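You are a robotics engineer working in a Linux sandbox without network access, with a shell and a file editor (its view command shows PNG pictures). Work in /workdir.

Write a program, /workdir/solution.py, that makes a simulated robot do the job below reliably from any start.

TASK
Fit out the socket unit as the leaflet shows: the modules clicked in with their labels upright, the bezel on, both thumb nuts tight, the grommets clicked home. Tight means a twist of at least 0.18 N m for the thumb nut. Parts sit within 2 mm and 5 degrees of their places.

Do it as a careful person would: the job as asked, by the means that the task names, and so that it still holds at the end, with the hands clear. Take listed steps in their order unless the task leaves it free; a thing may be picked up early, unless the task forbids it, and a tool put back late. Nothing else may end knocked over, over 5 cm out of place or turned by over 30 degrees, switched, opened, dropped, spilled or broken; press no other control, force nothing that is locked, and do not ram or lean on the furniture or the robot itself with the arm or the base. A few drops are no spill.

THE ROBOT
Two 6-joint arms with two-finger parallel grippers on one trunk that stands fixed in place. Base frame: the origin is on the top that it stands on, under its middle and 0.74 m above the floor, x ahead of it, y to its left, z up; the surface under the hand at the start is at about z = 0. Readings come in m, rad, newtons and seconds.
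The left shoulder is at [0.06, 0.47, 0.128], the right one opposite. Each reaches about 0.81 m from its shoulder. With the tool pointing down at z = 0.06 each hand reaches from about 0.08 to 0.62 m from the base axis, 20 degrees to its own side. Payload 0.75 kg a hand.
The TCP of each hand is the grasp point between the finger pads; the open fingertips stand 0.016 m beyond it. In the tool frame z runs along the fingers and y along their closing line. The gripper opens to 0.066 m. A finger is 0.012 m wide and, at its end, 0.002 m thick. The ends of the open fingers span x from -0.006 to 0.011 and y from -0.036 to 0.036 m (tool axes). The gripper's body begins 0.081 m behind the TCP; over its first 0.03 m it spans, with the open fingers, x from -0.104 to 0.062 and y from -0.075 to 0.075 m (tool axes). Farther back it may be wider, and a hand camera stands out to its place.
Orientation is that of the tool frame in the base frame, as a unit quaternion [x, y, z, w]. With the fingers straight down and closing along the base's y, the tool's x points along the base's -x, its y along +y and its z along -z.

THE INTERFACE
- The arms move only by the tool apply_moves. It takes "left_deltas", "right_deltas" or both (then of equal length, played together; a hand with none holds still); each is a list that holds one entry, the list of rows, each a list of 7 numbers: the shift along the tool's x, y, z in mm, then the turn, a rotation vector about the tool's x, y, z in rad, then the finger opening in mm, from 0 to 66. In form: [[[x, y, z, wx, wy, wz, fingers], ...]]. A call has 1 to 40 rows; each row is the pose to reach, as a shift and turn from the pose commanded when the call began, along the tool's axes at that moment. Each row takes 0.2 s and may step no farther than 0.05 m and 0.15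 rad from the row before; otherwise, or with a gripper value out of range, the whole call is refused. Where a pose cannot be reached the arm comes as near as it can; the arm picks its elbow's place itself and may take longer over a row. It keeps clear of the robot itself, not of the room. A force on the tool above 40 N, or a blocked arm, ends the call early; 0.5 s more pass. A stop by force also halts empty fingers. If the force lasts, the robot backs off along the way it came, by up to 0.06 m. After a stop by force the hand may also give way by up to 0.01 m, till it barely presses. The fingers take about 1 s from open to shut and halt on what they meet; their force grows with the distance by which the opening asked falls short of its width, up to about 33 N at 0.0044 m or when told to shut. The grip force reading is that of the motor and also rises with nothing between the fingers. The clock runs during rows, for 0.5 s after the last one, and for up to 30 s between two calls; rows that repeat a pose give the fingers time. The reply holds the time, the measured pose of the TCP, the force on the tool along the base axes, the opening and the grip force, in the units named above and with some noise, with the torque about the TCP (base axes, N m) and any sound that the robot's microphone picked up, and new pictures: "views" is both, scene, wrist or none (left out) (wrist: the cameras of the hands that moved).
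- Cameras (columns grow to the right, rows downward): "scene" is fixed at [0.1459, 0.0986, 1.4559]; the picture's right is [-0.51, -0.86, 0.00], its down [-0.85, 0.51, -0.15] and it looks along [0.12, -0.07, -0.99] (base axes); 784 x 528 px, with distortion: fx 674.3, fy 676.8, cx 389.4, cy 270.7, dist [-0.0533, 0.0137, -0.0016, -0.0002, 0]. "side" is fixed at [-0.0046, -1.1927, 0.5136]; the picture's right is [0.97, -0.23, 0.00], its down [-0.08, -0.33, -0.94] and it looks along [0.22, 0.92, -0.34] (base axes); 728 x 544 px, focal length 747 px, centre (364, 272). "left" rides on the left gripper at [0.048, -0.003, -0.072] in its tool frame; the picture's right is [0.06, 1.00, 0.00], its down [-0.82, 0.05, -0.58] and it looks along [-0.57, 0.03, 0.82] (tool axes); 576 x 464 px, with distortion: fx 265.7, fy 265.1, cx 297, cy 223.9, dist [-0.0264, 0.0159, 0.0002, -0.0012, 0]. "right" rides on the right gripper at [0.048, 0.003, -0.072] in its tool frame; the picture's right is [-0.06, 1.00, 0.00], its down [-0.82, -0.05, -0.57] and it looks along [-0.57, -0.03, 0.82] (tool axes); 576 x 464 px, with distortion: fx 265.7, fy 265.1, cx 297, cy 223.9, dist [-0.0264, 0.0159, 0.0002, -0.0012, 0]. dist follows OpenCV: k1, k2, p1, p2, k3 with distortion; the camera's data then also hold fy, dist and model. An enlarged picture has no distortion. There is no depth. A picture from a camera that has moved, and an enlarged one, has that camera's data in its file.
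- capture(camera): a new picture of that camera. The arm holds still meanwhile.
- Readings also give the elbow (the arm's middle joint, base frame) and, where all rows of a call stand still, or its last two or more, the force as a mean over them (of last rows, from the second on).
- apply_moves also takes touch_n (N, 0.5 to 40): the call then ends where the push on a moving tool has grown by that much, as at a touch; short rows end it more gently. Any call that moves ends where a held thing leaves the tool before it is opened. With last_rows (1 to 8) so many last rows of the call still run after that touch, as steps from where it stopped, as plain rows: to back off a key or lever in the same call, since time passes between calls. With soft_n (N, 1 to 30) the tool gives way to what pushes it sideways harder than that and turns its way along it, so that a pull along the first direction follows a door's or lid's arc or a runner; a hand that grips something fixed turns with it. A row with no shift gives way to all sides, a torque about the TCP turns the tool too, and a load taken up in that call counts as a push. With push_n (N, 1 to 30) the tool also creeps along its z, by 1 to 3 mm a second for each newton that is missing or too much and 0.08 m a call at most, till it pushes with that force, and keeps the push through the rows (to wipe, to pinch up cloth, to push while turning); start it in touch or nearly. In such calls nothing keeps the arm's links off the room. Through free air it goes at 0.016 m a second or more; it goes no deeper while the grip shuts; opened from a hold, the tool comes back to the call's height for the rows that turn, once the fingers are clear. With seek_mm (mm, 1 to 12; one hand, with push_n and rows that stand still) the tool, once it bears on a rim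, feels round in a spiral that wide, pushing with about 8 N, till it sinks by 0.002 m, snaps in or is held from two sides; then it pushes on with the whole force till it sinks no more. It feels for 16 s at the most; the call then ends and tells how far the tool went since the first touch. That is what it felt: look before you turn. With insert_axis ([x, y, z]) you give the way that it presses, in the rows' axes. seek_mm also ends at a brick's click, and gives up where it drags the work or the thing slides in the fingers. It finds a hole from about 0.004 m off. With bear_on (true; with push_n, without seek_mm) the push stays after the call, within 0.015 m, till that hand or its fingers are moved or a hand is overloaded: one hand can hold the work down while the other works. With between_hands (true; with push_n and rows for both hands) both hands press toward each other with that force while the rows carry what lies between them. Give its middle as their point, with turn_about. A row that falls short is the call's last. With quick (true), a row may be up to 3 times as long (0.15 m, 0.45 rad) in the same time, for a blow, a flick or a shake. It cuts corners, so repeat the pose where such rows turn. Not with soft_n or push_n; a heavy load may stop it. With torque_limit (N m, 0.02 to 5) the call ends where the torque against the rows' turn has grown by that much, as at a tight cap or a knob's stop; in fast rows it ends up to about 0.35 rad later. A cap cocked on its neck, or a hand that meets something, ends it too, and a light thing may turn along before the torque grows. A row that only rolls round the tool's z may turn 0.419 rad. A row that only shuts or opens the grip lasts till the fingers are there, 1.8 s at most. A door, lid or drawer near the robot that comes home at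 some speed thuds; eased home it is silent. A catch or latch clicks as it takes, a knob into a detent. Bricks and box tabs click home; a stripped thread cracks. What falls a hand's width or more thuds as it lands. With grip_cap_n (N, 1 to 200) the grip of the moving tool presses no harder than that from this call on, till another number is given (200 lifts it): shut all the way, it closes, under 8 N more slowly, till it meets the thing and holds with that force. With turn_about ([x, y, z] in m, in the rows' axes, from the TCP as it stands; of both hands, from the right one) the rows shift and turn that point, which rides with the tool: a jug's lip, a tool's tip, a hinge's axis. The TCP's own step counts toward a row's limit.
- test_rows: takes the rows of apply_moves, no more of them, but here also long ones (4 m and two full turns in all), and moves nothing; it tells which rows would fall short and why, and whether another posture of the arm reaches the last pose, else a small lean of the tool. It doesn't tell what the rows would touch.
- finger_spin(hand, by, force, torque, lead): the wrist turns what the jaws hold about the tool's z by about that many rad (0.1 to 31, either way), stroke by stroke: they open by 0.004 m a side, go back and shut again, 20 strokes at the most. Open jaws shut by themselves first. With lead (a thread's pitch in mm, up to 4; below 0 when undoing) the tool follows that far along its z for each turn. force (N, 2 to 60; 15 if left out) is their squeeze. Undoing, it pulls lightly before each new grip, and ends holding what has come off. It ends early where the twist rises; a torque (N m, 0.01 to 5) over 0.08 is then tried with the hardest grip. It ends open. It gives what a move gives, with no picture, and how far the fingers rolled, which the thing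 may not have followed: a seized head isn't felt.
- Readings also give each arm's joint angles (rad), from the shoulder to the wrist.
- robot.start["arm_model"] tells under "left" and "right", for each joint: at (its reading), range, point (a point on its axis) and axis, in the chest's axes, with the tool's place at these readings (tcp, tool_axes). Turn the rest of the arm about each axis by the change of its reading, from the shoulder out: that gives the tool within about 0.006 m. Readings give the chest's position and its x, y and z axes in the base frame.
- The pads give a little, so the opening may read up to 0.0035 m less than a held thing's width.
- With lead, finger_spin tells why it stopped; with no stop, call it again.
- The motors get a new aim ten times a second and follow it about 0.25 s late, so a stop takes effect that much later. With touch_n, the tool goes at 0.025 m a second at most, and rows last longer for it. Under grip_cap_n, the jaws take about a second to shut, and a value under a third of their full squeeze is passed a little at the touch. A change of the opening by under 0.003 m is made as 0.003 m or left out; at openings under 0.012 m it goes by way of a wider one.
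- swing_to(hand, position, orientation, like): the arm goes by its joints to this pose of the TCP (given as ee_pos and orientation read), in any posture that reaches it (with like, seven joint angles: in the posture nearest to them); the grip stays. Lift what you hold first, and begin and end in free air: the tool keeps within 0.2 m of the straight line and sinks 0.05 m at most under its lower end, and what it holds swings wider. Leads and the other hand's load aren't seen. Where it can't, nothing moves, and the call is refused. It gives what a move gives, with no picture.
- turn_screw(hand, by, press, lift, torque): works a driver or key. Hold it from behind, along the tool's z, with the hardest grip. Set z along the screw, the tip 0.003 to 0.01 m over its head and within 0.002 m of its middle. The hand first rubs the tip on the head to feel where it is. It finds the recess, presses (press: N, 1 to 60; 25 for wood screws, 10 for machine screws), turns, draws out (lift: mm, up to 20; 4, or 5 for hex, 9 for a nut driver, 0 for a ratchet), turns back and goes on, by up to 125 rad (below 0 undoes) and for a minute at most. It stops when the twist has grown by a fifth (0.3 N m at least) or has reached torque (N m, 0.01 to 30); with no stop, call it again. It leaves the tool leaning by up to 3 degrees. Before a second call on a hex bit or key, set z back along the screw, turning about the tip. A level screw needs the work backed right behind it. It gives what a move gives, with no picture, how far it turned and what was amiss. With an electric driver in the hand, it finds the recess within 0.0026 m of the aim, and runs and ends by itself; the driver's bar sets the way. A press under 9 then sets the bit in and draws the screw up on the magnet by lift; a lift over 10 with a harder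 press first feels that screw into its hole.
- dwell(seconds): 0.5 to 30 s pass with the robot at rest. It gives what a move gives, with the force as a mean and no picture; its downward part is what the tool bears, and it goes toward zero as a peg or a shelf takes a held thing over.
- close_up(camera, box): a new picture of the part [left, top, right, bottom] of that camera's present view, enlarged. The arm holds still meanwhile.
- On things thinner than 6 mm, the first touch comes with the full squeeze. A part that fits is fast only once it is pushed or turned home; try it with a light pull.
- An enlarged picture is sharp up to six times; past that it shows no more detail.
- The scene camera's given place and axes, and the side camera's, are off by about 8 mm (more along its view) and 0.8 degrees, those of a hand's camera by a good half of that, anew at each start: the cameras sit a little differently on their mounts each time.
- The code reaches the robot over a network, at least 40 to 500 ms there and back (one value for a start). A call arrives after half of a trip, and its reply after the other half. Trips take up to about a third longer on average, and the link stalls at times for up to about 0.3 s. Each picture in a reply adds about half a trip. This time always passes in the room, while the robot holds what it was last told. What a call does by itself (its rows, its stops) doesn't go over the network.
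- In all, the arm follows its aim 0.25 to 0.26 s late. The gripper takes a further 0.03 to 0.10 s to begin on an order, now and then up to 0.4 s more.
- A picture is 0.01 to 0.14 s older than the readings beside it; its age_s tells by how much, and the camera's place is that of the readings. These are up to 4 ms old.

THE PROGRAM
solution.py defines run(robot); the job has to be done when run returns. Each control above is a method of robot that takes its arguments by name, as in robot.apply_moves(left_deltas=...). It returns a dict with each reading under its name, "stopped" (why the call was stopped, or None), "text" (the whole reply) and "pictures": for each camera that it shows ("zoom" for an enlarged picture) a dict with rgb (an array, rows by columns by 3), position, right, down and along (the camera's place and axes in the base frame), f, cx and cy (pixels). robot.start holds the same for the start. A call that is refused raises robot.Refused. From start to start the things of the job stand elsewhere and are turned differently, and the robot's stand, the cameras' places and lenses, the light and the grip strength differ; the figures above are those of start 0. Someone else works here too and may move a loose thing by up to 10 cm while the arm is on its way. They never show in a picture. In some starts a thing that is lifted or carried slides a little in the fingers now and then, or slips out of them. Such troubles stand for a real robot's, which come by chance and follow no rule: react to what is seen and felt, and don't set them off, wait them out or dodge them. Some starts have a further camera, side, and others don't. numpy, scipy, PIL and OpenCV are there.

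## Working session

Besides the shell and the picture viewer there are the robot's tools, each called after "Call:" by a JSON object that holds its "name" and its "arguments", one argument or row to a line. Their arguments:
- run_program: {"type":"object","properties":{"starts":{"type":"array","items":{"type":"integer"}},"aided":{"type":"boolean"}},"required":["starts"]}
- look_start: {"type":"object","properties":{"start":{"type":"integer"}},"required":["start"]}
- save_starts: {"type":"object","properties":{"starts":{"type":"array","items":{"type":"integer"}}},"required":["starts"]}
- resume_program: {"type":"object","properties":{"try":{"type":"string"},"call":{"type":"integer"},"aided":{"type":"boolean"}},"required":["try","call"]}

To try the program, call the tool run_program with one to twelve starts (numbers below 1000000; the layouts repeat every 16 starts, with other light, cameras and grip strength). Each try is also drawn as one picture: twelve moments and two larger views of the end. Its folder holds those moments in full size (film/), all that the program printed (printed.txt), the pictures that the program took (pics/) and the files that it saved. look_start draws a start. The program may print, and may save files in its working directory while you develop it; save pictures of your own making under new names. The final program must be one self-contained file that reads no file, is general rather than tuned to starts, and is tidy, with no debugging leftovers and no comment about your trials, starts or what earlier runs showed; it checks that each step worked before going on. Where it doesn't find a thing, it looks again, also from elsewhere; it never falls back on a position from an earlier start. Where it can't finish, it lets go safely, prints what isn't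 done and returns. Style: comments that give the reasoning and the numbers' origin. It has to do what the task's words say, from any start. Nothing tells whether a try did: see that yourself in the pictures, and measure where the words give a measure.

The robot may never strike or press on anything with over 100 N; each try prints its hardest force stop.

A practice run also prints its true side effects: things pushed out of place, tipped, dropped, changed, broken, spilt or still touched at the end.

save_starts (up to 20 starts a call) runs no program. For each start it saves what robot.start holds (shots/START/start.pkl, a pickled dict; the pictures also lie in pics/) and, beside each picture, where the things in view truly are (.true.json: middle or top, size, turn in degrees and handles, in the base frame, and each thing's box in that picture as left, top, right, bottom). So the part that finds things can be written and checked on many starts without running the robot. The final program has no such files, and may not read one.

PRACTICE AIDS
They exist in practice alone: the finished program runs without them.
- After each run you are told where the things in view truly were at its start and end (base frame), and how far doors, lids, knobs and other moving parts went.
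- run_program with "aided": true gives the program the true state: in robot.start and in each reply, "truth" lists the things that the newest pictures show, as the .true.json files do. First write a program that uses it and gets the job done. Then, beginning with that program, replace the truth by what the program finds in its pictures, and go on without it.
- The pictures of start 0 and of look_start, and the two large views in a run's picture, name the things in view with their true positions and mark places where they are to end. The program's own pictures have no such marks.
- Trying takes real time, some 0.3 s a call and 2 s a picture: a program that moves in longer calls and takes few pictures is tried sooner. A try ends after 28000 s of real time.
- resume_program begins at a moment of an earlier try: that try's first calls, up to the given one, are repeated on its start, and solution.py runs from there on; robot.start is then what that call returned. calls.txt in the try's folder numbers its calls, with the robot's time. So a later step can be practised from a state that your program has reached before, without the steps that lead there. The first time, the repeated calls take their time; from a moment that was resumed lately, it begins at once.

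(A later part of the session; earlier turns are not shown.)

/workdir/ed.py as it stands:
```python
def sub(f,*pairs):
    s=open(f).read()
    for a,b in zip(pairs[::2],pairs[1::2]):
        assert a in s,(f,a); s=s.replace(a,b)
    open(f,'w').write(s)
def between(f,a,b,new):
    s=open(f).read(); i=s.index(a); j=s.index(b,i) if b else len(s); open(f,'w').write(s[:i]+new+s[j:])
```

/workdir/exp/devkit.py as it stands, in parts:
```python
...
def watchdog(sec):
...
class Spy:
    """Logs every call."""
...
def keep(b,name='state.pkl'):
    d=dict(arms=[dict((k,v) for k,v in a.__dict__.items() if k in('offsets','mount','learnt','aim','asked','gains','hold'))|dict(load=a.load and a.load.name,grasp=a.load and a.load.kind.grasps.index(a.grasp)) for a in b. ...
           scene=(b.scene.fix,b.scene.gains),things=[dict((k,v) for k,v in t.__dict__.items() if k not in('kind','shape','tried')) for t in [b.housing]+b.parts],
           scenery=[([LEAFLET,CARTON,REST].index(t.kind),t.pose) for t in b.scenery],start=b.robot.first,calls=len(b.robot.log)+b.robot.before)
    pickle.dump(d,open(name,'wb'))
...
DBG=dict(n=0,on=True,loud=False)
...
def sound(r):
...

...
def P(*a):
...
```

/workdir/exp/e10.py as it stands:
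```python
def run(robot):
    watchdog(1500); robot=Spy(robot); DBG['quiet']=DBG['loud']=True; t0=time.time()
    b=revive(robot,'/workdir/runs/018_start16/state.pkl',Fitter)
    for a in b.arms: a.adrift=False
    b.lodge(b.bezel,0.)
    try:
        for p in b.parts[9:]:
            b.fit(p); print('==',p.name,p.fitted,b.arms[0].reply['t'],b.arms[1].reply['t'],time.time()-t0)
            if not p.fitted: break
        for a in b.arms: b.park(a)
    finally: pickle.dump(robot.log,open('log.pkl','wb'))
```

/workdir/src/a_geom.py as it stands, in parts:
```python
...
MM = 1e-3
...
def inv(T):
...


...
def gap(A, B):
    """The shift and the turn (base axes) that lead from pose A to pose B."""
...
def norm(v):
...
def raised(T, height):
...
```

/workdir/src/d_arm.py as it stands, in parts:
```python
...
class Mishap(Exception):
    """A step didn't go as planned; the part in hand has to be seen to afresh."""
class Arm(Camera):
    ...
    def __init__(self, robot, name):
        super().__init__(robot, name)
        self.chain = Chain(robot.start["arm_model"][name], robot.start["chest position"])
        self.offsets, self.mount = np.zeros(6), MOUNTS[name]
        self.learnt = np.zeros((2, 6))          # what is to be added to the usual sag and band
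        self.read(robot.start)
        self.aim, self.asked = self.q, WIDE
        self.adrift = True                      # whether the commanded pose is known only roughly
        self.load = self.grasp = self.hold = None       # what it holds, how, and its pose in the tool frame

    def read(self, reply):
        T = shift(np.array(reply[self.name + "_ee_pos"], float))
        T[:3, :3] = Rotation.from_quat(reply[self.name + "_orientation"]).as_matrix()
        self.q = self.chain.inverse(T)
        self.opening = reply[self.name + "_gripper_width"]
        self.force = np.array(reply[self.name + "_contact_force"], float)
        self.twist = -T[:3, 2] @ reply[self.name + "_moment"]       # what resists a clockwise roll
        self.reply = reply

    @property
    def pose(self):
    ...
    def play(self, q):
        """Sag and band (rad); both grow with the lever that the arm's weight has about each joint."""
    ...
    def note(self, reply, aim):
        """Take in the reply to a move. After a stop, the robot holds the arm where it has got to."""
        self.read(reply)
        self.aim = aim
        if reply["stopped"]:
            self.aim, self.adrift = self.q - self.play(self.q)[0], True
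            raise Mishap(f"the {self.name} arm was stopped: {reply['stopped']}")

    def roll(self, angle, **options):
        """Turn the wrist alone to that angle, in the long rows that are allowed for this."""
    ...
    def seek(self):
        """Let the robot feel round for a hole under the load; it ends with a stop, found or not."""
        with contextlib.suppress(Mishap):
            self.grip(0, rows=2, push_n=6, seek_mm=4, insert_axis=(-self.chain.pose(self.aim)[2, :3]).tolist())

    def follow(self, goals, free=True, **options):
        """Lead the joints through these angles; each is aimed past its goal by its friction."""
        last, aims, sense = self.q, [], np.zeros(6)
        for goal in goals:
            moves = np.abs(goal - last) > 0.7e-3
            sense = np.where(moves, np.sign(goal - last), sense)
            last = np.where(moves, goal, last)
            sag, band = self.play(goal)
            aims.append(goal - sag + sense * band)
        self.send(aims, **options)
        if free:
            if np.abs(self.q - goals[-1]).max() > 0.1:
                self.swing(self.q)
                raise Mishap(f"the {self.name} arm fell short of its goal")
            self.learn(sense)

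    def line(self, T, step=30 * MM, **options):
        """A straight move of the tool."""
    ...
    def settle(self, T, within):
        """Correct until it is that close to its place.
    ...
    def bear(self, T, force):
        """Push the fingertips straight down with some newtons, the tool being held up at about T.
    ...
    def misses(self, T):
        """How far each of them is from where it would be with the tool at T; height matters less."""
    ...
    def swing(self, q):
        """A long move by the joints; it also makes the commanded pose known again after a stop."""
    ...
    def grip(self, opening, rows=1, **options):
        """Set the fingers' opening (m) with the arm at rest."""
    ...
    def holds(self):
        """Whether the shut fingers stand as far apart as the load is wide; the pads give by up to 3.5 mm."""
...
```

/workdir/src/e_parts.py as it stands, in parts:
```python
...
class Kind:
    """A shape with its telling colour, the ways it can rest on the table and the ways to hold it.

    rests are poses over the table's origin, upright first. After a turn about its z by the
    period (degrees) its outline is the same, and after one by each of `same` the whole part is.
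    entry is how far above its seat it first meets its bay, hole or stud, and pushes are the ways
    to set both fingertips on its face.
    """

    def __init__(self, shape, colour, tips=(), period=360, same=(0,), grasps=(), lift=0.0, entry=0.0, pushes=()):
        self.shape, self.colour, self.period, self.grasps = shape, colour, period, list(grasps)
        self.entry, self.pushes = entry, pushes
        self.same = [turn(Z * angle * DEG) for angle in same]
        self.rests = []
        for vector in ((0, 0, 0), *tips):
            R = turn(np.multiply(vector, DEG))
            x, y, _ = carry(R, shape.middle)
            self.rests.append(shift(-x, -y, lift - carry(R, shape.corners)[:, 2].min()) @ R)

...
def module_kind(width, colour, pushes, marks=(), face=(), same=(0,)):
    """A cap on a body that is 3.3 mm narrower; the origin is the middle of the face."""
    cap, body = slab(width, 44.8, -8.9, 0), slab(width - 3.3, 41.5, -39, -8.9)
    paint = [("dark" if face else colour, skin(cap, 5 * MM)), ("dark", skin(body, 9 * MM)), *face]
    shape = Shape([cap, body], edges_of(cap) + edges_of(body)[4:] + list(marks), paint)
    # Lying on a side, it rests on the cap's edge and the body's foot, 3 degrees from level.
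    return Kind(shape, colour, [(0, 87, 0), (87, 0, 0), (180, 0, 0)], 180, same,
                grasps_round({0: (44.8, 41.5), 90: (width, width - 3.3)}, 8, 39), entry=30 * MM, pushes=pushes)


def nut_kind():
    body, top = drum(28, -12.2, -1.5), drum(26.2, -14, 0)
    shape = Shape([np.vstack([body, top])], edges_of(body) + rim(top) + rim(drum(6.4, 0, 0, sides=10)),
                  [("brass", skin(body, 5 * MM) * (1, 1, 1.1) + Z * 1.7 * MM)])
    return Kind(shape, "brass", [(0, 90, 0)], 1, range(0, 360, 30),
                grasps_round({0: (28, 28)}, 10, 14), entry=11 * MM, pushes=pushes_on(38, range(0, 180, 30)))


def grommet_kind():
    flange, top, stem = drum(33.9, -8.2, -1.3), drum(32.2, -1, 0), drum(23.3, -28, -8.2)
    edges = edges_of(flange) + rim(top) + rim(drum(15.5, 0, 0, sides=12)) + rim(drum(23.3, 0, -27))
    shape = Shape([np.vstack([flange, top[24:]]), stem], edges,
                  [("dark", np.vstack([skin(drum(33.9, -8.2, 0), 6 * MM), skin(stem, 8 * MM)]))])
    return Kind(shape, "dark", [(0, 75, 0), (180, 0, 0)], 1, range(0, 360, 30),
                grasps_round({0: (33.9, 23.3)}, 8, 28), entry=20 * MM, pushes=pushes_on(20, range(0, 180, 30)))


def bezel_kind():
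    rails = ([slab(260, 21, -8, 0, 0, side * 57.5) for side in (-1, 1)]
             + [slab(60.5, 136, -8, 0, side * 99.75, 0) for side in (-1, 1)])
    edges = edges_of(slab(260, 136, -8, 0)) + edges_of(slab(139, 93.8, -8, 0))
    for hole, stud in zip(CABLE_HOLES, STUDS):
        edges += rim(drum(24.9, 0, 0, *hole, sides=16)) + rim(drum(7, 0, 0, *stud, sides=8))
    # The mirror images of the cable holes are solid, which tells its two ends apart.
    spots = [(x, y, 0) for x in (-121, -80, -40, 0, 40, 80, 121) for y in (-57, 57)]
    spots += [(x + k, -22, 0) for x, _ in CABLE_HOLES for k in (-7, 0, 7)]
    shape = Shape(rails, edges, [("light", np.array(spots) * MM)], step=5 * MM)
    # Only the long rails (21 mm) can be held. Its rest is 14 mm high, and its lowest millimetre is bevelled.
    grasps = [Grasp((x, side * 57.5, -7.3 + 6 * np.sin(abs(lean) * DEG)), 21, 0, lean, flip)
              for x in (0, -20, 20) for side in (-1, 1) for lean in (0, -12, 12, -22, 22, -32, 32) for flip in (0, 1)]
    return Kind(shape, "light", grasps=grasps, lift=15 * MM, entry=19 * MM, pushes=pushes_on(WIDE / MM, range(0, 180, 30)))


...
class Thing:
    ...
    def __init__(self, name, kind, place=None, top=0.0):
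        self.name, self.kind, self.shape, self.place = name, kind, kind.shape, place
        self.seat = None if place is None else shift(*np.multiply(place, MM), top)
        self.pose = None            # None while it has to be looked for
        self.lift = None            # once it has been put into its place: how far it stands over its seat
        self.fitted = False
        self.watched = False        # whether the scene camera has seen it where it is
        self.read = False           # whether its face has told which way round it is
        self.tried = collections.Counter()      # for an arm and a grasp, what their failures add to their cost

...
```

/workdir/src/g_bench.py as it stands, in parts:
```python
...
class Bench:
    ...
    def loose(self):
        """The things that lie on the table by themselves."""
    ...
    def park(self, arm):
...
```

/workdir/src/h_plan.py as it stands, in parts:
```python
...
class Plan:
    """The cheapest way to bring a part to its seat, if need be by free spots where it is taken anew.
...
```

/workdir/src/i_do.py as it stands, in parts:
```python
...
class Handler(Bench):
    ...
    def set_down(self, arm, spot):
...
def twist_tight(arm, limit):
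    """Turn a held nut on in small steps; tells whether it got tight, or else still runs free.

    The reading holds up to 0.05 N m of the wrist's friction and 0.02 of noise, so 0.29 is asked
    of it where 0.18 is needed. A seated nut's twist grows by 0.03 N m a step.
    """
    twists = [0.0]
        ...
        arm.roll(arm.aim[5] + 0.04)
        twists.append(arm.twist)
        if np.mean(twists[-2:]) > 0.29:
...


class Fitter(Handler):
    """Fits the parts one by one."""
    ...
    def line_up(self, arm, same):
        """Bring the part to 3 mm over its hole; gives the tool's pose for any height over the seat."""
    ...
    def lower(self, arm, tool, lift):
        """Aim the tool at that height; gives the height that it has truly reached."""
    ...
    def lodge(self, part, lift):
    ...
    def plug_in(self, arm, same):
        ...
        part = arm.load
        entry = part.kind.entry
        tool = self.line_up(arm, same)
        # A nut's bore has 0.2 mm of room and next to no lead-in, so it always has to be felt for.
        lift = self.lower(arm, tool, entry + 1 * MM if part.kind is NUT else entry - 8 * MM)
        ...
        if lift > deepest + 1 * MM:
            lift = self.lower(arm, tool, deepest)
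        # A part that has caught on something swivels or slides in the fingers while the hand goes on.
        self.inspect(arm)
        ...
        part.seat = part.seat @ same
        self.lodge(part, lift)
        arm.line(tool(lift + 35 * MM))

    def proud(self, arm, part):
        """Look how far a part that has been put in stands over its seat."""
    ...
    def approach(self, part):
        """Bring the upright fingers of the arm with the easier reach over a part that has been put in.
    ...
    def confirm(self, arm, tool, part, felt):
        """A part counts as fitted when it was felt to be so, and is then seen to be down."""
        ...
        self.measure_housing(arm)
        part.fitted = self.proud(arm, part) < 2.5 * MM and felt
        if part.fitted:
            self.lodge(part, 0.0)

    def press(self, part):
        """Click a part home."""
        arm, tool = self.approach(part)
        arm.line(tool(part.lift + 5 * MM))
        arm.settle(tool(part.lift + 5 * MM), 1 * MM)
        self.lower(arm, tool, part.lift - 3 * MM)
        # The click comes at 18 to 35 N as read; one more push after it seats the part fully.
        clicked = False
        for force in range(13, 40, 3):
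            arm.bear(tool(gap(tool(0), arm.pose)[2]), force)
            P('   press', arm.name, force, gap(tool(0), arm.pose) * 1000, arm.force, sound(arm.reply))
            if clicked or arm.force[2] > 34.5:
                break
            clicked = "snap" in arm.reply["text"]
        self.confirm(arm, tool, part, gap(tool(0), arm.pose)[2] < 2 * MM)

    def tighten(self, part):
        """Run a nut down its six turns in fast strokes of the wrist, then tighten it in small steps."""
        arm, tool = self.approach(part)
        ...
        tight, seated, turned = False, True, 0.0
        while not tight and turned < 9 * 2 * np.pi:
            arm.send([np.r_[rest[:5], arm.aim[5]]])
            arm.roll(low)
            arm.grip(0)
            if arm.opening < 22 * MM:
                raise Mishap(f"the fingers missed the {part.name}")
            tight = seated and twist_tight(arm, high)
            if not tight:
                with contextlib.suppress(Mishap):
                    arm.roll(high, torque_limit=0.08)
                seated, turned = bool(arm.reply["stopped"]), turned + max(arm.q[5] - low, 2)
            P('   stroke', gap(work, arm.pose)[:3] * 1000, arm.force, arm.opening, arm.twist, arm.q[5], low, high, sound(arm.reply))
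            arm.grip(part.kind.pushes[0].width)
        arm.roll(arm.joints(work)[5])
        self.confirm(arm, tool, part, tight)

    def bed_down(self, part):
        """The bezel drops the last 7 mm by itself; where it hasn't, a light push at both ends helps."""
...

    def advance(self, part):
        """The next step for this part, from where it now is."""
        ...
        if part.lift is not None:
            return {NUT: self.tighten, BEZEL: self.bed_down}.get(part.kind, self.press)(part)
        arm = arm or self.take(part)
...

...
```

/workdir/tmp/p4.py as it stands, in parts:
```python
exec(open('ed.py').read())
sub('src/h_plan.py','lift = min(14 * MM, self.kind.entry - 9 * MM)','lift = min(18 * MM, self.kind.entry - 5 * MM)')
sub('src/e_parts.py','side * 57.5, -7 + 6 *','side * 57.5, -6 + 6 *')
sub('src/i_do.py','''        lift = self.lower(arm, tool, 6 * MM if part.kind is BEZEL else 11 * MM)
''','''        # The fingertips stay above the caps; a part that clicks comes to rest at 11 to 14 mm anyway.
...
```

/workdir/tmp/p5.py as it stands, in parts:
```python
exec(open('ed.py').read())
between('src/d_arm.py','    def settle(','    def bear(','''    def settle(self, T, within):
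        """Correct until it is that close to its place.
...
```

View /workdir/tmp/m.png

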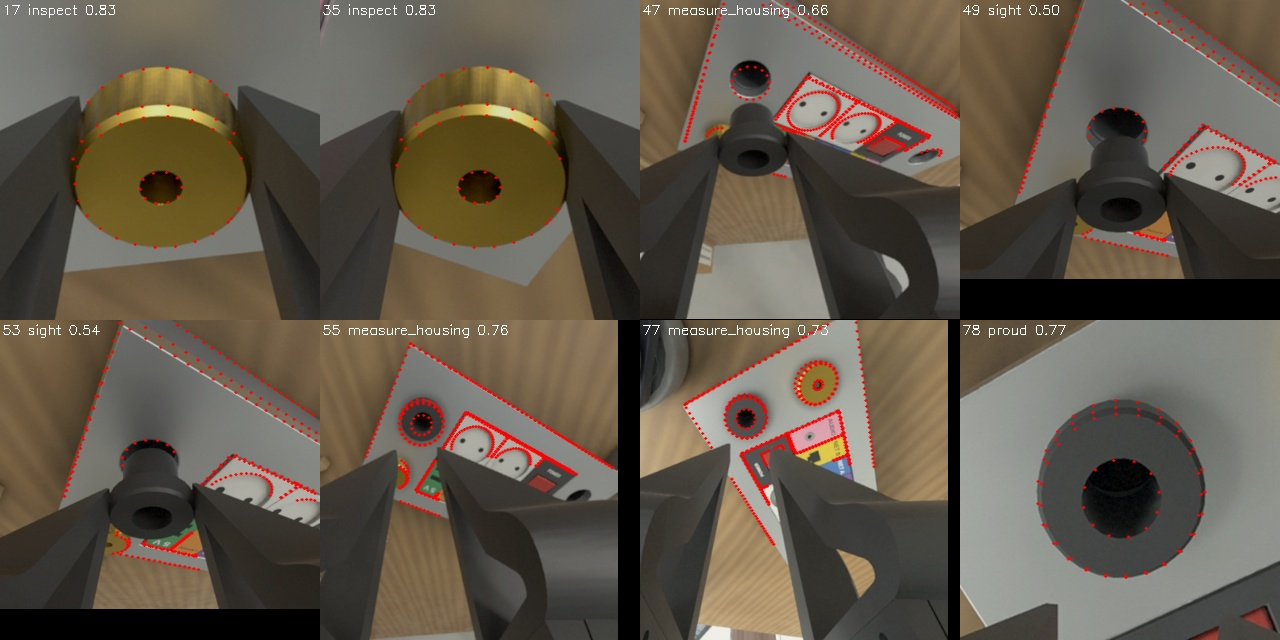

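```bash
cd /workdir; python - <<'E'
exec(open('ed.py').read())
sub('src/d_arm.py',"""        self.reply = reply

""","""        self.reply, self.clicks = reply, self.clicks + ("snap" in reply["text"])

""",
"""        self.read(robot.start)
""","""        self.clicks = 0                         # how many have been heard during its moves
        self.read(robot.start)
""",
"""            self.aim, self.adrift = self.q - self.play(self.q)[0], True
            raise Mishap(f"the {self.name} arm was stopped: {reply['stopped']}")
""","""            self.lose_aim()
            raise Mishap(f"the {self.name} arm was stopped: {reply['stopped']}")

    def lose_aim(self):
        self.aim, self.adrift = self.q - self.play(self.q)[0], True
""",
"""it ends with a stop, found or not.\"\"\"""","""the height tells whether it found one.\"\"\"""",
""".tolist())

    def follow""",""".tolist())
        self.lose_aim()

    def follow""",
"""        if free:
            if np.abs(self.q - goals[-1]).max() > 0.1:
                self.swing(self.q)
""","""        if free and not self.adrift:
            if np.abs(self.q - goals[-1]).max() > 0.1:
                self.lose_aim()
""")
sub('src/e_parts.py',"""    entry is how far above its seat it first meets its bay, hole or stud, and pushes are the ways
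    to set both fingertips on its face.
""","""    entry is how far above its seat it first meets its bay, hole or stud, perch how far above it
    it then comes to rest by its weight, and pushes are the ways to set the fingertips on or round it.
""","lift=0.0, entry=0.0, pushes=()):","lift=0.0,\n                 entry=0.0, perch=0.0, pushes=()):",
"self.entry, self.pushes = entry, pushes","self.entry, self.perch, self.pushes = entry * MM, perch * MM, pushes",
"entry=30 * MM, pushes=pushes)","entry=30, perch=11, pushes=pushes)",
"entry=11 * MM, pushes=","entry=11, perch=6, pushes=",
"entry=20 * MM, pushes=","entry=20, perch=1, pushes=",
"lift=15 * MM, entry=19 * MM, pushes=","lift=15 * MM, entry=19, pushes=",
"""        self.fitted = False
""","""        self.clicked = self.fitted = False
""")
sub('src/i_do.py',"""        self.lodge(part, lift)
        arm.line(tool(lift + 35 * MM))""","""        self.lodge(part, part.kind.perch)
        arm.line(raised(arm.pose, 35 * MM))
        part.clicked = arm.clicks > clicks""",
"""        entry = part.kind.entry
        tool = self.line_up(arm, same)
""","""        entry, clicks = part.kind.entry, arm.clicks
        tool = self.line_up(arm, same)
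""",
"            lift = self.lower(arm, tool, deepest)\n","            self.lower(arm, tool, deepest)\n",
"""        part.fitted = self.proud(arm, part) < 2.5 * MM and felt
""","""        # The camera reads heights up to 2.5 mm high, where the bevels' edges mislead it.
        part.fitted = self.proud(arm, part) < 3.5 * MM and felt
""",
"""            arm.roll(low)
            arm.grip(0)
""","""            arm.roll(low)
            # A fast stroke stops late, so there the fingers hold lightly and slip before the thread can strip.
            arm.grip(0, grip_cap_n=200 if seated else 9)
""",
"""            tight = seated and twist_tight(arm, high)
            if not tight:
                with contextlib.suppress(Mishap):
                    arm.roll(high, torque_limit=0.08)
                seated, turned = bool(arm.reply["stopped"]), turned + max(arm.q[5] - low, 2)
""","""            if seated:
                tight, seated = twist_tight(arm, high), False
            else:
                with contextlib.suppress(Mishap):
                    arm.roll(high, torque_limit=0.08)
                seated = bool(arm.reply["stopped"]) or arm.twist > 0.12
            turned += max(arm.q[5] - low, 1)
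""",
"turned < 9 * 2 * np.pi","turned < 10 * 2 * np.pi",
"            arm.grip(part.kind.pushes[0].width)\n","            arm.grip(part.kind.pushes[0].width, grip_cap_n=200)\n",
"""    The reading holds up to 0.05 N m of the wrist's friction and 0.02 of noise, so 0.29 is asked
    of it where 0.18 is needed.""","""    On a free nut it reads up to 0.1 N m, from the wrist's friction and noise, so 0.32 is asked
    of it where 0.18 is needed.""","> 0.29:","> 0.32:")
between('src/i_do.py',"    def press(self, part):","    def tighten(self, part):",'''    def press(self, part):
        """Click a part home. The click comes at 18 to 35 N as read; one more push after it seats the part fully."""
        arm, tool = self.approach(part)
        clicks, firm = arm.clicks, False
        arm.line(tool(part.lift + 5 * MM))
        arm.settle(tool(part.lift + 5 * MM), 1 * MM)
        with contextlib.suppress(Mishap):
            self.lower(arm, tool, part.lift - 3 * MM)
            for force in range(13, 40, 3):
                firm, part.clicked = force > 24, part.clicked or arm.clicks > clicks
                arm.bear(tool(gap(tool(0), arm.pose)[2]), force)
                P('   press', arm.name, force, gap(tool(0), arm.pose) * 1000, arm.force, sound(arm.reply))
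                if part.clicked or arm.force[2] > 34.5:
                    break
        part.clicked |= arm.clicks > clicks
        self.confirm(arm, tool, part, part.clicked or (firm and gap(tool(0), arm.pose)[2] < 2 * MM))

''')
between('src/i_do.py',"    def bed_down(self, part):","    def advance(self, part):",'''    def check_bezel(self, part):
        """Once it is on both studs, they guide it past the caps, and it drops the last 7 mm by itself."""
        self.confirm(*self.approach(part), part, True)

''')
sub('src/i_do.py',"self.bed_down","self.check_bezel")
open('src/j_run.py','w').write('''

def run(robot):
    fitter = Fitter(robot)
    try:
        fitter.survey()
        # The leaflet's steps build on each other, so none is begun unless those before it are done.
        for part in fitter.parts:
            fitter.fit(part)
            if not part.fitted:
                break
    except (Mishap, robot.Refused) as mishap:
        print(f"Giving up: {mishap}.")
    fitter.leave()
    left = [part.name for part in fitter.parts if not part.fitted]
    print("Not done: " + ", ".join(left) + "." if left else "The socket unit is fitted out.")
''')
open('src/i_do.py','a').write('''
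    def leave(self):
        """Put down what the hands still hold, and take them clear of the work."""
        for arm in self.arms:
            with contextlib.suppress(Mishap, self.robot.Refused):
                if arm.load:
                    self.set_down(arm, Plan(self, arm.load).nearest_spot(arm))
            with contextlib.suppress(Mishap, self.robot.Refused):
                self.park(arm)
''')
open('src/h_plan.py','a').write('''
    def nearest_spot(self, arm):
        """Any free spot where the arm can set down what it holds."""
        grasp = copy.copy(arm.grasp)
        grasp.pose = inv(arm.hold)
        spots = self.spots(self.kind.rests)
        if spots:
            costs, turns = (table[:, self.arms.index(arm), 0] for table in self.costs(spots, [grasp], self.kind.same))
            k = (costs + 3 * norm(np.array(spots)[:, :3, 3] - arm.pose[:3, 3])).argmin()
            if costs[k] < np.inf:
                return spots[k] @ self.kind.same[turns[k]]
        raise Mishap(f"no place was found for the {self.part.name}")
''')
E
cat > exp/full.py <<'E'
_run=run
_fit=Fitter.fit
_survey=Fitter.survey
def stamp(b): return 'call %d t=%.0f wall=%.0f cpu=%.0f'%(len(b.robot.log)+b.robot.before,max(a.reply['t'] for a in b.arms),time.time()-b.robot.t0,time.process_time())
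def survey(b):
    _survey(b); P('== survey',stamp(b),[[round(float(m),1) for m in v] for v in b.misses.values()],[t.name for t in b.loose() if t.pose is None],len(b.scenery)); keep(b,'state_s.pkl')
def fit(b,part):
    _fit(b,part); P('==',part.name,part.fitted,stamp(b)); keep(b,'state%d.pkl'%b.parts.index(part))
Fitter.survey,Fitter.fit=survey,fit
def print(*a,_p=print,**k):
    if 'file' not in k and not str(a[0]).startswith(' '): DBG['quiet']=False; _p(*a,flush=True); DBG['quiet']=True
    return _p(*a,**k)
def run(robot):
    watchdog(5400); robot=Spy(robot); DBG['quiet']=DBG['loud']=True
    try: _run(robot)
    finally: pickle.dump(robot.log,open('log.pkl','wb'))
E
sed -i "s/start=b.robot.first,calls/start=dict(b.robot.first),calls/; s/'offsets','mount','learnt','aim','asked','gains','hold'/'offsets','mount','learnt','aim','asked','gains','hold','adrift'/" exp/devkit.py
python build.py exp/devkit.py exp/full.py; df -h . | tail -1
```

```text
2028 lines
/dev/vda        252G  2.9G   79G   4% /
```

Call:
{"name": "run_program", "arguments": {
  "starts": [48,49,50,51,52,53]
}}

```text
start 48: the program ran to its end; ended at 1214 s after 654 calls; force stops 1, the hardest at 40 N; side effects: none; picture: runs/029_start48/film.png
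truly, at the start (base frame, m): socket unit housing middle [0.206, -0.048, 0.033], turned 140.0 degrees; bezel middle [0.458, 0.002, 0.019], turned -80.0 degrees; mains socket module middle [0.275, 0.257, 0.02], turned -133.0 degrees; mains socket module middle [0.38, 0.399, 0.02], turned -103.0 degrees; switch module middle [0.354, 0.246, 0.02], turned 59.0 degrees; charging module middle [0.387, -0.336, 0.011], turned -89.0 degrees; laptop module middle [0.476, -0.189, 0.011], turned 85.0 degrees; video module middle [0.458, 0.206, 0.011], turned -99.0 degrees; network module middle [0.241, -0.355, 0.011], turned 166.0 degrees; network module middle [0.248, -0.265, 0.011], turned -1.0 degrees; audio module middle [0.463, -0.319, 0.011], turned -67.0 degrees; thumb nut middle [0.127, -0.274, 0.007], turned 79.0 degrees; cable grommet middle [0.527, 0.295, 0.014], turned -19.0 degrees; thumb nut middle [0.42, -0.388, 0.007], turned 173.0 degrees; cable grommet middle [0.294, 0.121, 0.014], turned 79.0 degrees; bezel rest middle [0.458, 0.002, 0.007], turned -80.0 degrees
truly, at the end (base frame, m): socket unit housing middle [0.206, -0.048, 0.033], turned 140.0 degrees; bezel middle [0.207, -0.049, 0.05], turned 140.0 degrees; mains socket module middle [0.227, -0.096, 0.035], turned 140.0 degrees; mains socket module middle [0.191, -0.066, 0.035], turned 140.0 degrees; switch module middle [0.156, -0.037, 0.035], turned 140.0 degrees; charging module middle [0.266, -0.067, 0.035], turned 140.0 degrees; laptop module middle [0.248, -0.052, 0.035], turned 140.0 degrees; video module middle [0.23, -0.038, 0.035], turned 140.0 degrees; network module middle [0.212, -0.023, 0.035], turned 140.0 degrees; network module middle [0.195, -0.008, 0.035], turned 140.0 degrees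; audio module middle [0.177, 0.006, 0.035], turned 140.0 degrees; thumb nut middle [0.127, -0.274, 0.007], turned 79.0 degrees; cable grommet middle [0.527, 0.295, 0.014], turned -19.0 degrees; thumb nut middle [0.42, -0.388, 0.007], turned 173.0 degrees; cable grommet middle [0.294, 0.121, 0.014], turned 79.0 degrees
Trying anew: the bezel met the rim of its place.
Trying anew: no way was found to take the first thumb nut to its place.
Trying anew: no way was found to take the first thumb nut to its place.
Trying anew: no way was found to take the first thumb nut to its place.
Trying anew: no way was found to take the first thumb nut to its place.
Trying anew: no way was found to take the first thumb nut to its place.
Trying anew: no way was found to take the first thumb nut to its place.
Trying anew: no way was found to take the first thumb nut to its place.
Trying anew: no way was found to take the first thumb nut to its place.
Trying anew: no way was found to take the first thumb nut to its place.
Trying anew: no way was found to take the first thumb nut to its place.
Not done: first thumb nut, second thumb nut, first grommet, second grommet.

start 49: the program ran to its end; ended at 554 s after 239 calls; force stops 0; side effects: none; picture: runs/029_start49/film.png
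truly, at the start (base frame, m): socket unit housing middle [0.235, -0.08, 0.033], turned -88.0 degrees; bezel middle [0.46, -0.16, 0.019], turned -79.0 degrees; mains socket module middle [0.368, 0.058, 0.02], turned 4.0 degrees; mains socket module middle [0.226, 0.126, 0.02], turned 81.0 degrees; switch module middle [0.34, 0.282, 0.02], turned -88.0 degrees; charging module middle [0.365, -0.526, 0.011], turned -54.0 degrees; laptop module middle [0.213, -0.352, 0.011], turned -91.0 degrees; video module middle [0.431, 0.142, 0.011], turned -37.0 degrees; network module middle [0.285, -0.279, 0.011], turned 37.0 degrees; network module middle [0.469, -0.47, 0.011], turned 169.0 degrees; audio module middle [0.098, -0.239, 0.011], turned 37.0 degrees; thumb nut middle [0.421, -0.351, 0.007], turned -179.0 degrees; cable grommet middle [0.454, 0.052, 0.014], turned 45.0 degrees; thumb nut middle [0.404, -0.449, 0.007], turned 90.0 degrees; cable grommet middle [0.541, 0.091, 0.014], turned 140.0 degrees; bezel rest middle [0.46, -0.16, 0.007], turned -79.0 degrees
truly, at the end (base frame, m): socket unit housing middle [0.235, -0.08, 0.033], turned -88.0 degrees; bezel middle [0.46, -0.16, 0.019], turned -79.0 degrees; mains socket module middle [0.257, -0.033, 0.035], turned -88.0 degrees; mains socket module middle [0.259, -0.079, 0.035], turned 92.0 degrees; switch module middle [0.26, -0.125, 0.035], turned -88.0 degrees; charging module middle [0.365, -0.526, 0.011], turned -54.0 degrees; laptop module middle [0.213, -0.352, 0.011], turned -91.0 degrees; video module middle [0.431, 0.142, 0.011], turned -37.0 degrees; network module middle [0.285, -0.279, 0.011], turned 37.0 degrees; network module middle [0.469, -0.47, 0.011], turned 169.0 degrees; audio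 module middle [0.098, -0.239, 0.011], turned 37.0 degrees; thumb nut middle [0.421, -0.351, 0.007], turned -179.0 degrees; cable grommet middle [0.454, 0.052, 0.014], turned 45.0 degrees; thumb nut middle [0.404, -0.449, 0.007], turned 90.0 degrees; cable grommet middle [0.541, 0.091, 0.014], turned 140.0 degrees
Trying anew: no way was found to take the charging module to its place.
Trying anew: no way was found to take the charging module to its place.
Trying anew: no way was found to take the charging module to its place.
Trying anew: no way was found to take the charging module to its place.
Trying anew: no way was found to take the charging module to its place.
Trying anew: no way was found to take the charging module to its place.
Trying anew: no way was found to take the charging module to its place.
Trying anew: no way was found to take the charging module to its place.
Trying anew: no way was found to take the charging module to its place.
Trying anew: no way was found to take the charging module to its place.
Not done: charging module, laptop module, video module, blue network module, yellow network module, audio module, bezel, first thumb nut, second thumb nut, first grommet, second grommet.

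start 50: the program ran to its end; ended at 1447 s after 727 calls; force stops 1, the hardest at 40 N; side effects: none; picture: runs/029_start50/film.png
truly, at the start (base frame, m): socket unit housing middle [0.164, 0.053, 0.033], turned 76.0 degrees; bezel middle [0.424, 0.091, 0.019], turned -93.0 degrees; mains socket module middle [0.47, 0.398, 0.02], turned -162.0 degrees; mains socket module middle [0.115, 0.269, 0.02], turned -70.0 degrees; switch module middle [0.343, 0.307, 0.02], turned -9.0 degrees; charging module middle [0.368, -0.133, 0.011], turned 59.0 degrees; laptop module middle [0.283, -0.128, 0.011], turned -156.0 degrees; video module middle [0.323, 0.383, 0.011], turned 155.0 degrees; network module middle [0.367, -0.232, 0.011], turned 144.0 degrees; network module middle [0.091, -0.287, 0.011], turned -86.0 degrees; audio module middle [0.089, -0.13, 0.011], turned 22.0 degrees; thumb nut middle [0.281, -0.266, 0.007], turned 41.0 degrees; cable grommet middle [0.494, 0.284, 0.014], turned -70.0 degrees; thumb nut middle [0.337, -0.336, 0.007], turned -133.0 degrees; cable grommet middle [0.273, 0.3, 0.014], turned -32.0 degrees; bezel rest middle [0.424, 0.091, 0.007], turned -93.0 degrees
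truly, at the end (base frame, m): socket unit housing middle [0.164, 0.053, 0.033], turned 76.0 degrees; bezel middle [0.424, 0.091, 0.019], turned -93.0 degrees; mains socket module middle [0.141, 0.059, 0.035], turned 76.0 degrees; mains socket module middle [0.13, 0.015, 0.035], turned -104.0 degrees; switch module middle [0.152, 0.104, 0.035], turned 76.0 degrees; charging module middle [0.173, -0.008, 0.035], turned 76.0 degrees; laptop module middle [0.178, 0.014, 0.035], turned 76.0 degrees; video module middle [0.184, 0.037, 0.035], turned 76.0 degrees; network module middle [0.19, 0.059, 0.035], turned 76.0 degrees; network module middle [0.195, 0.081, 0.035], turned 76.0 degrees; audio module middle [0.201, 0.104, 0.035], turned 76.0 degrees; thumb nut middle [0.281, -0.266, 0.007], turned 41.0 degrees; cable grommet middle [0.494, 0.284, 0.014], turned -70.0 degrees; thumb nut middle [0.337, -0.336, 0.007], turned -133.0 degrees; cable grommet middle [0.273, 0.3, 0.014], turned -32.0 degrees
Trying anew: the left arm was stopped: stopped in row 6 (left hand): the held thing left the tool; the commanded pose is now the measured one.
Trying anew: the housing isn't where it was.
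Not done: audio module, bezel, first thumb nut, second thumb nut, first grommet, second grommet.

start 51: the program ran to its end; ended at 750 s after 351 calls; force stops 0; side effects: none; picture: runs/029_start51/film.png
truly, at the start (base frame, m): socket unit housing middle [0.176, -0.069, 0.033], turned -88.0 degrees; bezel middle [0.443, 0.035, 0.019], turned -82.0 degrees; mains socket module middle [0.377, 0.245, 0.02], turned 48.0 degrees; mains socket module middle [0.133, 0.144, 0.02], turned 52.0 degrees; switch module middle [0.204, 0.386, 0.02], turned -108.0 degrees; charging module middle [0.472, -0.408, 0.011], turned -67.0 degrees; laptop module middle [0.402, -0.168, 0.011], turned 78.0 degrees; video module middle [0.136, 0.256, 0.011], turned 6.0 degrees; network module middle [0.485, -0.242, 0.011], turned 99.0 degrees; network module middle [0.374, -0.31, 0.011], turned 103.0 degrees; audio module middle [0.273, -0.367, 0.011], turned -167.0 degrees; thumb nut middle [0.328, -0.148, 0.007], turned -82.0 degrees; cable grommet middle [0.295, 0.135, 0.014], turned 7.0 degrees; thumb nut middle [0.337, -0.222, 0.007], turned -56.0 degrees; cable grommet middle [0.511, 0.336, 0.014], turned -96.0 degrees; bezel rest middle [0.443, 0.035, 0.007], turned -82.0 degrees
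truly, at the end (base frame, m): socket unit housing middle [0.176, -0.069, 0.033], turned -88.0 degrees; bezel middle [0.443, 0.035, 0.019], turned -82.0 degrees; mains socket module middle [0.2, -0.068, 0.035], turned -88.0 degrees; mains socket module middle [0.198, -0.022, 0.035], turned 92.0 degrees; switch module middle [0.204, 0.386, 0.02], turned -108.0 degrees; charging module middle [0.472, -0.408, 0.011], turned -67.0 degrees; laptop module middle [0.402, -0.168, 0.011], turned 78.0 degrees; video module middle [0.136, 0.256, 0.011], turned 6.0 degrees; network module middle [0.485, -0.242, 0.011], turned 99.0 degrees; network module middle [0.374, -0.31, 0.011], turned 103.0 degrees; audio module middle [0.273, -0.367, 0.011], turned -167.0 degrees; thumb nut middle [0.328, -0.148, 0.007], turned -82.0 degrees; cable grommet middle [0.295, 0.135, 0.014], turned 7.0 degrees; thumb nut middle [0.337, -0.222, 0.007], turned -56.0 degrees; cable grommet middle [0.511, 0.336, 0.014], turned -96.0 degrees
Trying anew: the left arm was stopped: stopped in row 15 (left hand): the held thing left the tool; the commanded pose is now the measured one.
Trying anew: the second mains module isn't where it was.
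Trying anew: the second mains module isn't where it was.
Trying anew: the second mains module isn't where it was.
Trying anew: the second mains module isn't where it was.
Trying anew: the fingers missed the switch module.
Trying anew: the fingers missed the switch module.
Trying anew: the left arm fell short of its goal.
Trying anew: the left arm fell short of its goal.
Trying anew: the left arm fell short of its goal.
Trying anew: the left arm fell short of its goal.
Trying anew: the left arm fell short of its goal.
Trying anew: the left arm fell short of its goal.
Trying anew: the left arm fell short of its goal.
Trying anew: the switch module isn't where it was.
Not done: switch module, charging module, laptop module, video module, blue network module, yellow network module, audio module, bezel, first thumb nut, second thumb nut, first grommet, second grommet.

start 52: the program ran to its end; ended at 541 s after 278 calls; force stops 2, the hardest at 40 N; side effects: none; picture: runs/029_start52/film.png
truly, at the start (base frame, m): socket unit housing middle [0.128, 0.05, 0.033], turned -90.0 degrees; bezel middle [0.406, -0.023, 0.019], turned -83.0 degrees; mains socket module middle [0.056, 0.238, 0.02], turned 152.0 degrees; mains socket module middle [0.244, 0.345, 0.02], turned -175.0 degrees; switch module middle [0.474, 0.185, 0.02], turned 70.0 degrees; charging module middle [0.28, -0.159, 0.011], turned 87.0 degrees; laptop module middle [0.428, -0.401, 0.011], turned 109.0 degrees; video module middle [0.358, 0.208, 0.011], turned -2.0 degrees; network module middle [0.159, -0.325, 0.011], turned -152.0 degrees; network module middle [0.274, 0.049, 0.011], turned 90.0 degrees; audio module middle [0.318, -0.259, 0.011], turned -51.0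 degrees; thumb nut middle [0.466, -0.264, 0.007], turned -158.0 degrees; cable grommet middle [0.443, 0.365, 0.014], turned -153.0 degrees; thumb nut middle [0.175, -0.131, 0.007], turned -161.0 degrees; cable grommet middle [0.366, 0.269, 0.014], turned -97.0 degrees; bezel rest middle [0.406, -0.023, 0.007], turned -83.0 degrees
truly, at the end (base frame, m): socket unit housing middle [0.128, 0.05, 0.033], turned -90.0 degrees; bezel middle [0.406, -0.023, 0.019], turned -83.0 degrees; mains socket module middle [0.151, 0.096, 0.035], turned 90.0 degrees; mains socket module middle [0.152, 0.05, 0.035], turned 90.0 degrees; switch module middle [0.152, 0.004, 0.035], turned -90.0 degrees; charging module middle [0.104, 0.107, 0.035], turned -89.0 degrees; laptop module middle [0.428, -0.401, 0.011], turned 109.0 degrees; video module middle [0.358, 0.208, 0.011], turned -2.0 degrees; network module middle [0.159, -0.325, 0.011], turned -152.0 degrees; network module middle [0.274, 0.049, 0.011], turned 90.0 degrees; audio module middle [0.318, -0.259, 0.011], turned -51.0 degrees; thumb nut middle [0.466, -0.264, 0.007], turned -158.0 degrees; cable grommet middle [0.443, 0.365, 0.014], turned -153.0 degrees; thumb nut middle [0.175, -0.131, 0.007], turned -161.0 degrees; cable grommet middle [0.366, 0.269, 0.014], turned -97.0 degrees
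Trying anew: no way was found to take the laptop module to its place.
Trying anew: no way was found to take the laptop module to its place.
Trying anew: no way was found to take the laptop module to its place.
Trying anew: no way was found to take the laptop module to its place.
Trying anew: no way was found to take the laptop module to its place.
Trying anew: no way was found to take the laptop module to its place.
Trying anew: no way was found to take the laptop module to its place.
Trying anew: no way was found to take the laptop module to its place.
Trying anew: no way was found to take the laptop module to its place.
Trying anew: no way was found to take the laptop module to its place.
Not done: laptop module, video module, blue network module, yellow network module, audio module, bezel, first thumb nut, second thumb nut, first grommet, second grommet.

start 53: the program ran to its end; ended at 87 s after 29 calls; force stops 0; side effects: none; picture: runs/029_start53/film.png
truly, at the start (base frame, m): socket unit housing middle [0.171, -0.148, 0.033], turned 85.0 degrees; bezel middle [0.456, -0.051, 0.019], turned -89.0 degrees; mains socket module middle [0.462, 0.365, 0.02], turned 78.0 degrees; mains socket module middle [0.227, 0.238, 0.02], turned -173.0 degrees; switch module middle [0.207, 0.084, 0.02], turned -44.0 degrees; charging module middle [0.301, -0.266, 0.011], turned 26.0 degrees; laptop module middle [0.174, -0.351, 0.011], turned -137.0 degrees; video module middle [0.451, 0.183, 0.011], turned 171.0 degrees; network module middle [0.55, -0.228, 0.011], turned -53.0 degrees; network module middle [0.318, -0.156, 0.011], turned -144.0 degrees; audio module middle [0.309, -0.021, 0.011], turned 100.0 degrees; thumb nut middle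 [0.353, -0.42, 0.007], turned -24.0 degrees; cable grommet middle [0.316, 0.04, 0.014], turned 52.0 degrees; thumb nut middle [0.51, -0.307, 0.007], turned -19.0 degrees; cable grommet middle [0.294, 0.125, 0.014], turned -3.0 degrees; bezel rest middle [0.456, -0.051, 0.007], turned -89.0 degrees
truly, at the end (base frame, m): socket unit housing middle [0.171, -0.148, 0.033], turned 85.0 degrees; bezel middle [0.456, -0.051, 0.019], turned -89.0 degrees; mains socket module middle [0.462, 0.365, 0.02], turned 78.0 degrees; mains socket module middle [0.227, 0.238, 0.02], turned -173.0 degrees; switch module middle [0.207, 0.084, 0.02], turned -44.0 degrees; charging module middle [0.301, -0.266, 0.011], turned 26.0 degrees; laptop module middle [0.174, -0.351, 0.011], turned -137.0 degrees; video module middle [0.451, 0.183, 0.011], turned 171.0 degrees; network module middle [0.55, -0.228, 0.011], turned -53.0 degrees; network module middle [0.318, -0.156, 0.011], turned -144.0 degrees; audio module middle [0.309, -0.021, 0.011], turned 100.0 degrees; thumb nut middle [0.353, -0.42, 0.007], turned -24.0 degrees; cable grommet middle [0.316, 0.04, 0.014], turned 52.0 degrees; thumb nut middle [0.51, -0.307, 0.007], turned -19.0 degrees; cable grommet middle [0.294, 0.125, 0.014], turned -3.0 degrees
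Giving up: the left arm fell short of its goal.
Not done: first mains module, second mains module, switch module, charging module, laptop module, video module, blue network module, yellow network module, audio module, bezel, first thumb nut, second thumb nut, first grommet, second grommet.
```

```bash
cd /workdir; grep -h "^==" runs/029_start48/out.txt; for s in 49 50 51 52 53; do grep -h "^== survey" runs/029_start$s/out.txt; done; echo; grep -n -A40 "^== yellow" runs/029_start50/out.txt | cut -c1-200 | grep -v "proud 0\|proud -"; tail -30 runs/029_start50/out.txt | cut -c1-200
```

```text
== survey call 83 t=213 wall=125 cpu=33 [[1.2, 1.8, 1.1, 2.4, 0.7, 2.3, 0.7, 0.8], [1.7, 1.2, 0.8, 1.7, 0.7, 1.1, 1.6, 1.0, 0.9]] [] 4
== first mains module True call 127 t=307 wall=156 cpu=37
== second mains module True call 180 t=394 wall=194 cpu=45
== switch module True call 222 t=476 wall=228 cpu=50
== charging module True call 298 t=591 wall=293 cpu=63
== laptop module True call 355 t=682 wall=337 cpu=70
== video module True call 421 t=813 wall=397 cpu=83
== blue network module True call 476 t=906 wall=444 cpu=91
== yellow network module True call 542 t=1012 wall=503 cpu=103
== audio module True call 601 t=1117 wall=560 cpu=114
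== bezel True call 652 t=1190 wall=602 cpu=122
== first thumb nut False call 652 t=1190 wall=614 cpu=134
== survey call 84 t=227 wall=126 cpu=32 [[0.4, 1.1, 1.9, 1.1, 1.7, 1.9, 1.0, 1.4], [0.8, 1.2, 1.3, 1.2, 1.1, 1.0, 2.4]] [] 4
== survey call 84 t=226 wall=123 cpu=32 [[1.5, 2.0, 1.9, 0.8, 1.1, 0.8, 0.7, 1.0, 1.6], [1.6, 1.2, 2.9, 2.1, 1.8]] [] 4
== survey call 84 t=213 wall=117 cpu=32 [[1.9, 1.1, 1.7, 0.7, 2.5, 1.6, 1.4, 1.6], [0.8, 1.4, 1.0, 1.5, 1.7, 1.4, 1.3, 1.0, 0.9]] [] 4
== survey call 83 t=203 wall=121 cpu=33 [[1.4, 0.8, 1.0, 2.0, 1.5, 1.6, 0.8, 1.6, 1.0], [1.0, 1.6, 1.8, 1.7, 1.0, 2.5, 2.0, 0.6, 1.9]] [] 4

357:== yellow network module True call 597 t=1207 wall=580 cpu=120
358-    188 undisturbed housing 0.56 [-0.9  -0.37  0.45  0.03 -0.51 -0.02]
359-    189 measure audio module 0.81 [-0.36  0.51  1.18 -0.1   0.13  0.24]
360-   grip 0.0438 0.0448
361-    190 inspect 0.77 [0.73 0.59 0.49 0.07 0.53 0.17]
362-audio module right 0 -48 0 [0.3  0.1  0.04]
363-    191 inspect 0.78 [-0.06 -0.26  0.12 -0.28 -0.32  0.23]
364-   set down [-0.08  0.68 -1.36  1.36  1.5  -0.28] [-0.7 -1.6  4.9]
365-    192 undisturbed housing 0.58 [-1.13 -0.47  1.3   0.02 -0.51  0.02]
366-    193 measure audio module 0.78 [ 1.41 -0.27  0.39 -0.05 -0.14 -0.77]
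367-   face audio module 5.3101 3.85
368-    194 undisturbed housing 0.58 [-1.16 -0.44  1.34  0.01 -0.5   0.03]
369-    195 measure audio module 0.76 [-0.13  0.28  0.52  0.07 -0.19  0.07]
370-   face audio module 3.9516 5.3163
371-   grip 0.0213 0.0223
372-    196 inspect 0.81 [ 0.11  0.19  1.54  0.01  0.37 -0.31]
373-audio module left 90 0 1 None
374-    197 inspect 0.74 [ 0.09 -0.29  0.17  0.53  0.58 -0.25]
375-    198 measure_housing housing 0.70 [ 0.23 -0.09 -0.58 -0.07 -0.4   0.02]
376-    199 inspect 0.76 [ 0.04  0.07 -0.07 -0.25 -0.01  0.07]
377-    200 sight 0.71 [-0.13  0.24 -0.14 -0.03  0.04 -0.07]
378-   lined 0.043 0.0008
379-    201 inspect 0.81 [-0.23  0.09  0.09 -0.18 -0.41 -0.07]
380-    202 sight 0.74 [-0.08 -0.16 -0.07  0.02  0.02 -0.03]
381-   lined 0.033 0.0002
382-   lower 0.022 [-0.31  0.17 22.5  -3.15 -6.3  -3.14] [ 0.  -1.2  2.9]
383-   lower 0.0116 [ 0.12  0.11 12.98 -3.13 -6.35 -3.04] [0.  1.  8.1]
384-    203 inspect 0.67 [ 0.07  0.04 -0.18  0.19 -0.27  0.12]
385-   in 13.0672
386-    204 measure_housing housing 0.56 [-0.27  0.04  0.55  0.3   0.25  0.01]
390-   proud [ 0.6  13.63  0.59 13.7   0.85 12.06]
391-   lower 0.0091 [ 0.42 -0.38 11.83 -3.94 -5.01 -1.97] [ 1.6 -0.9  8. ]
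392-   press left 13 [ 0.52  0.21  9.84  0.72 -1.22 -1.98] [-0.2  0.8 15.2] stops so far: 1, the hardest at 40 N
393-   press left 16 [ 0.83  0.38  5.74  5.08 -0.26 -4.74] [ 2.5 -8.2 16.6] stops so far: 1, the hardest at 40 N
394-   press left 19 [ 0.55  0.45  0.34  7.92 -0.62 -4.67] [ 2.8 -9.8 16.9] heard: snap stops so far: 1, the hardest at 40 N
395-   press left 22 [ 0.46  0.15 -0.08  2.   -2.84 -4.66] [ 2.  -5.3 33.1] stops so far: 1, the hardest at 40 N
396-    208 measure_housing housing 0.57 [ 0.15  0.16 -0.03 -0.29  0.37 -0.03]
    249 proud 0.76 [-0.31  0.93  5.05  0.37  0.24 -0.15]
    250 proud 0.78 [-0.3   0.96  0.18  0.36  0.35 -0.2 ]
    251 proud 0.79 [-0.3   0.97 -5.74  0.37  0.46 -0.23]
   proud [0.76 5.05 0.78 5.18 0.79 5.26]
    252 measure_housing housing 0.56 [-0.06 -0.63 -1.03 -0.32 -0.27 -0.06]
    253 proud 0.74 [-0.35  1.15  3.57  1.52 -0.56  0.15]
    254 proud 0.78 [-0.28  1.6   1.2   0.73  0.3  -0.02]
    255 proud 0.80 [-0.31  1.67 -4.54  0.7   0.15  0.02]
   proud [0.74 3.57 0.78 6.2  0.8  6.46]
   lower 0.0035 [ 0.32  0.61  2.29  1.31 -0.44 -3.23] [-0.1  0.   6. ]
   press left 13 [ 0.32  0.61  2.08 -0.24 -1.7  -3.21] [ 0.4 -2.3 19.4] stops so far: 1, the hardest at 40 N
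    256 measure_housing housing 0.54 [0.07 0.53 1.39 0.3  0.28 0.04]
    257 proud 0.79 [-0.28  1.12  4.75  0.5   0.35 -0.15]
    258 proud 0.80 [-0.27  1.14 -0.17  0.53  0.5  -0.2 ]
    259 proud 0.80 [-0.28  1.16 -6.11  0.51  0.38 -0.16]
   proud [0.79 4.75 0.8  4.83 0.8  4.89]
    260 measure_housing housing 0.56 [ 0.17  0.31 -0.59 -0.49 -0.19  0.12]
    261 proud 0.74 [-0.51  0.33  3.1   1.67 -0.53 -0.04]
    262 proud 0.76 [-0.42  0.72  0.42  0.88  0.2  -0.17]
    263 proud 0.79 [-0.44  0.78 -5.31  0.83  0.13 -0.16]
   proud [0.74 3.1  0.76 5.42 0.79 5.69]
   lower 0.0027 [-0.43 -0.02  2.   -5.09  0.5  -4.86] [ 0.9 -1.1  3.8]
   press left 13 [-0.52  0.08  1.49 -5.37 -2.36 -4.8 ] [ 2.2 -5.8 20.4] stops so far: 1, the hardest at 40 N
    264 measure_housing housing 0.54 [-0.36 -0.21  0.24  0.6   0.24 -0.09]
    265 proud 0.78 [-0.24  1.16  4.89  0.33  0.43 -0.19]
    266 proud 0.79 [-0.24  1.18 -0.    0.34  0.51 -0.23]
    267 proud 0.79 [-0.26  1.22 -5.88  0.32  0.34 -0.18]
   proud [0.78 4.89 0.79 5.   0.79 5.12]
== audio module False call 725 t=1437 wall=708 cpu=152
Not done: audio module, bezel, first thumb nut, second thumb nut, first grommet, second grommet.
```

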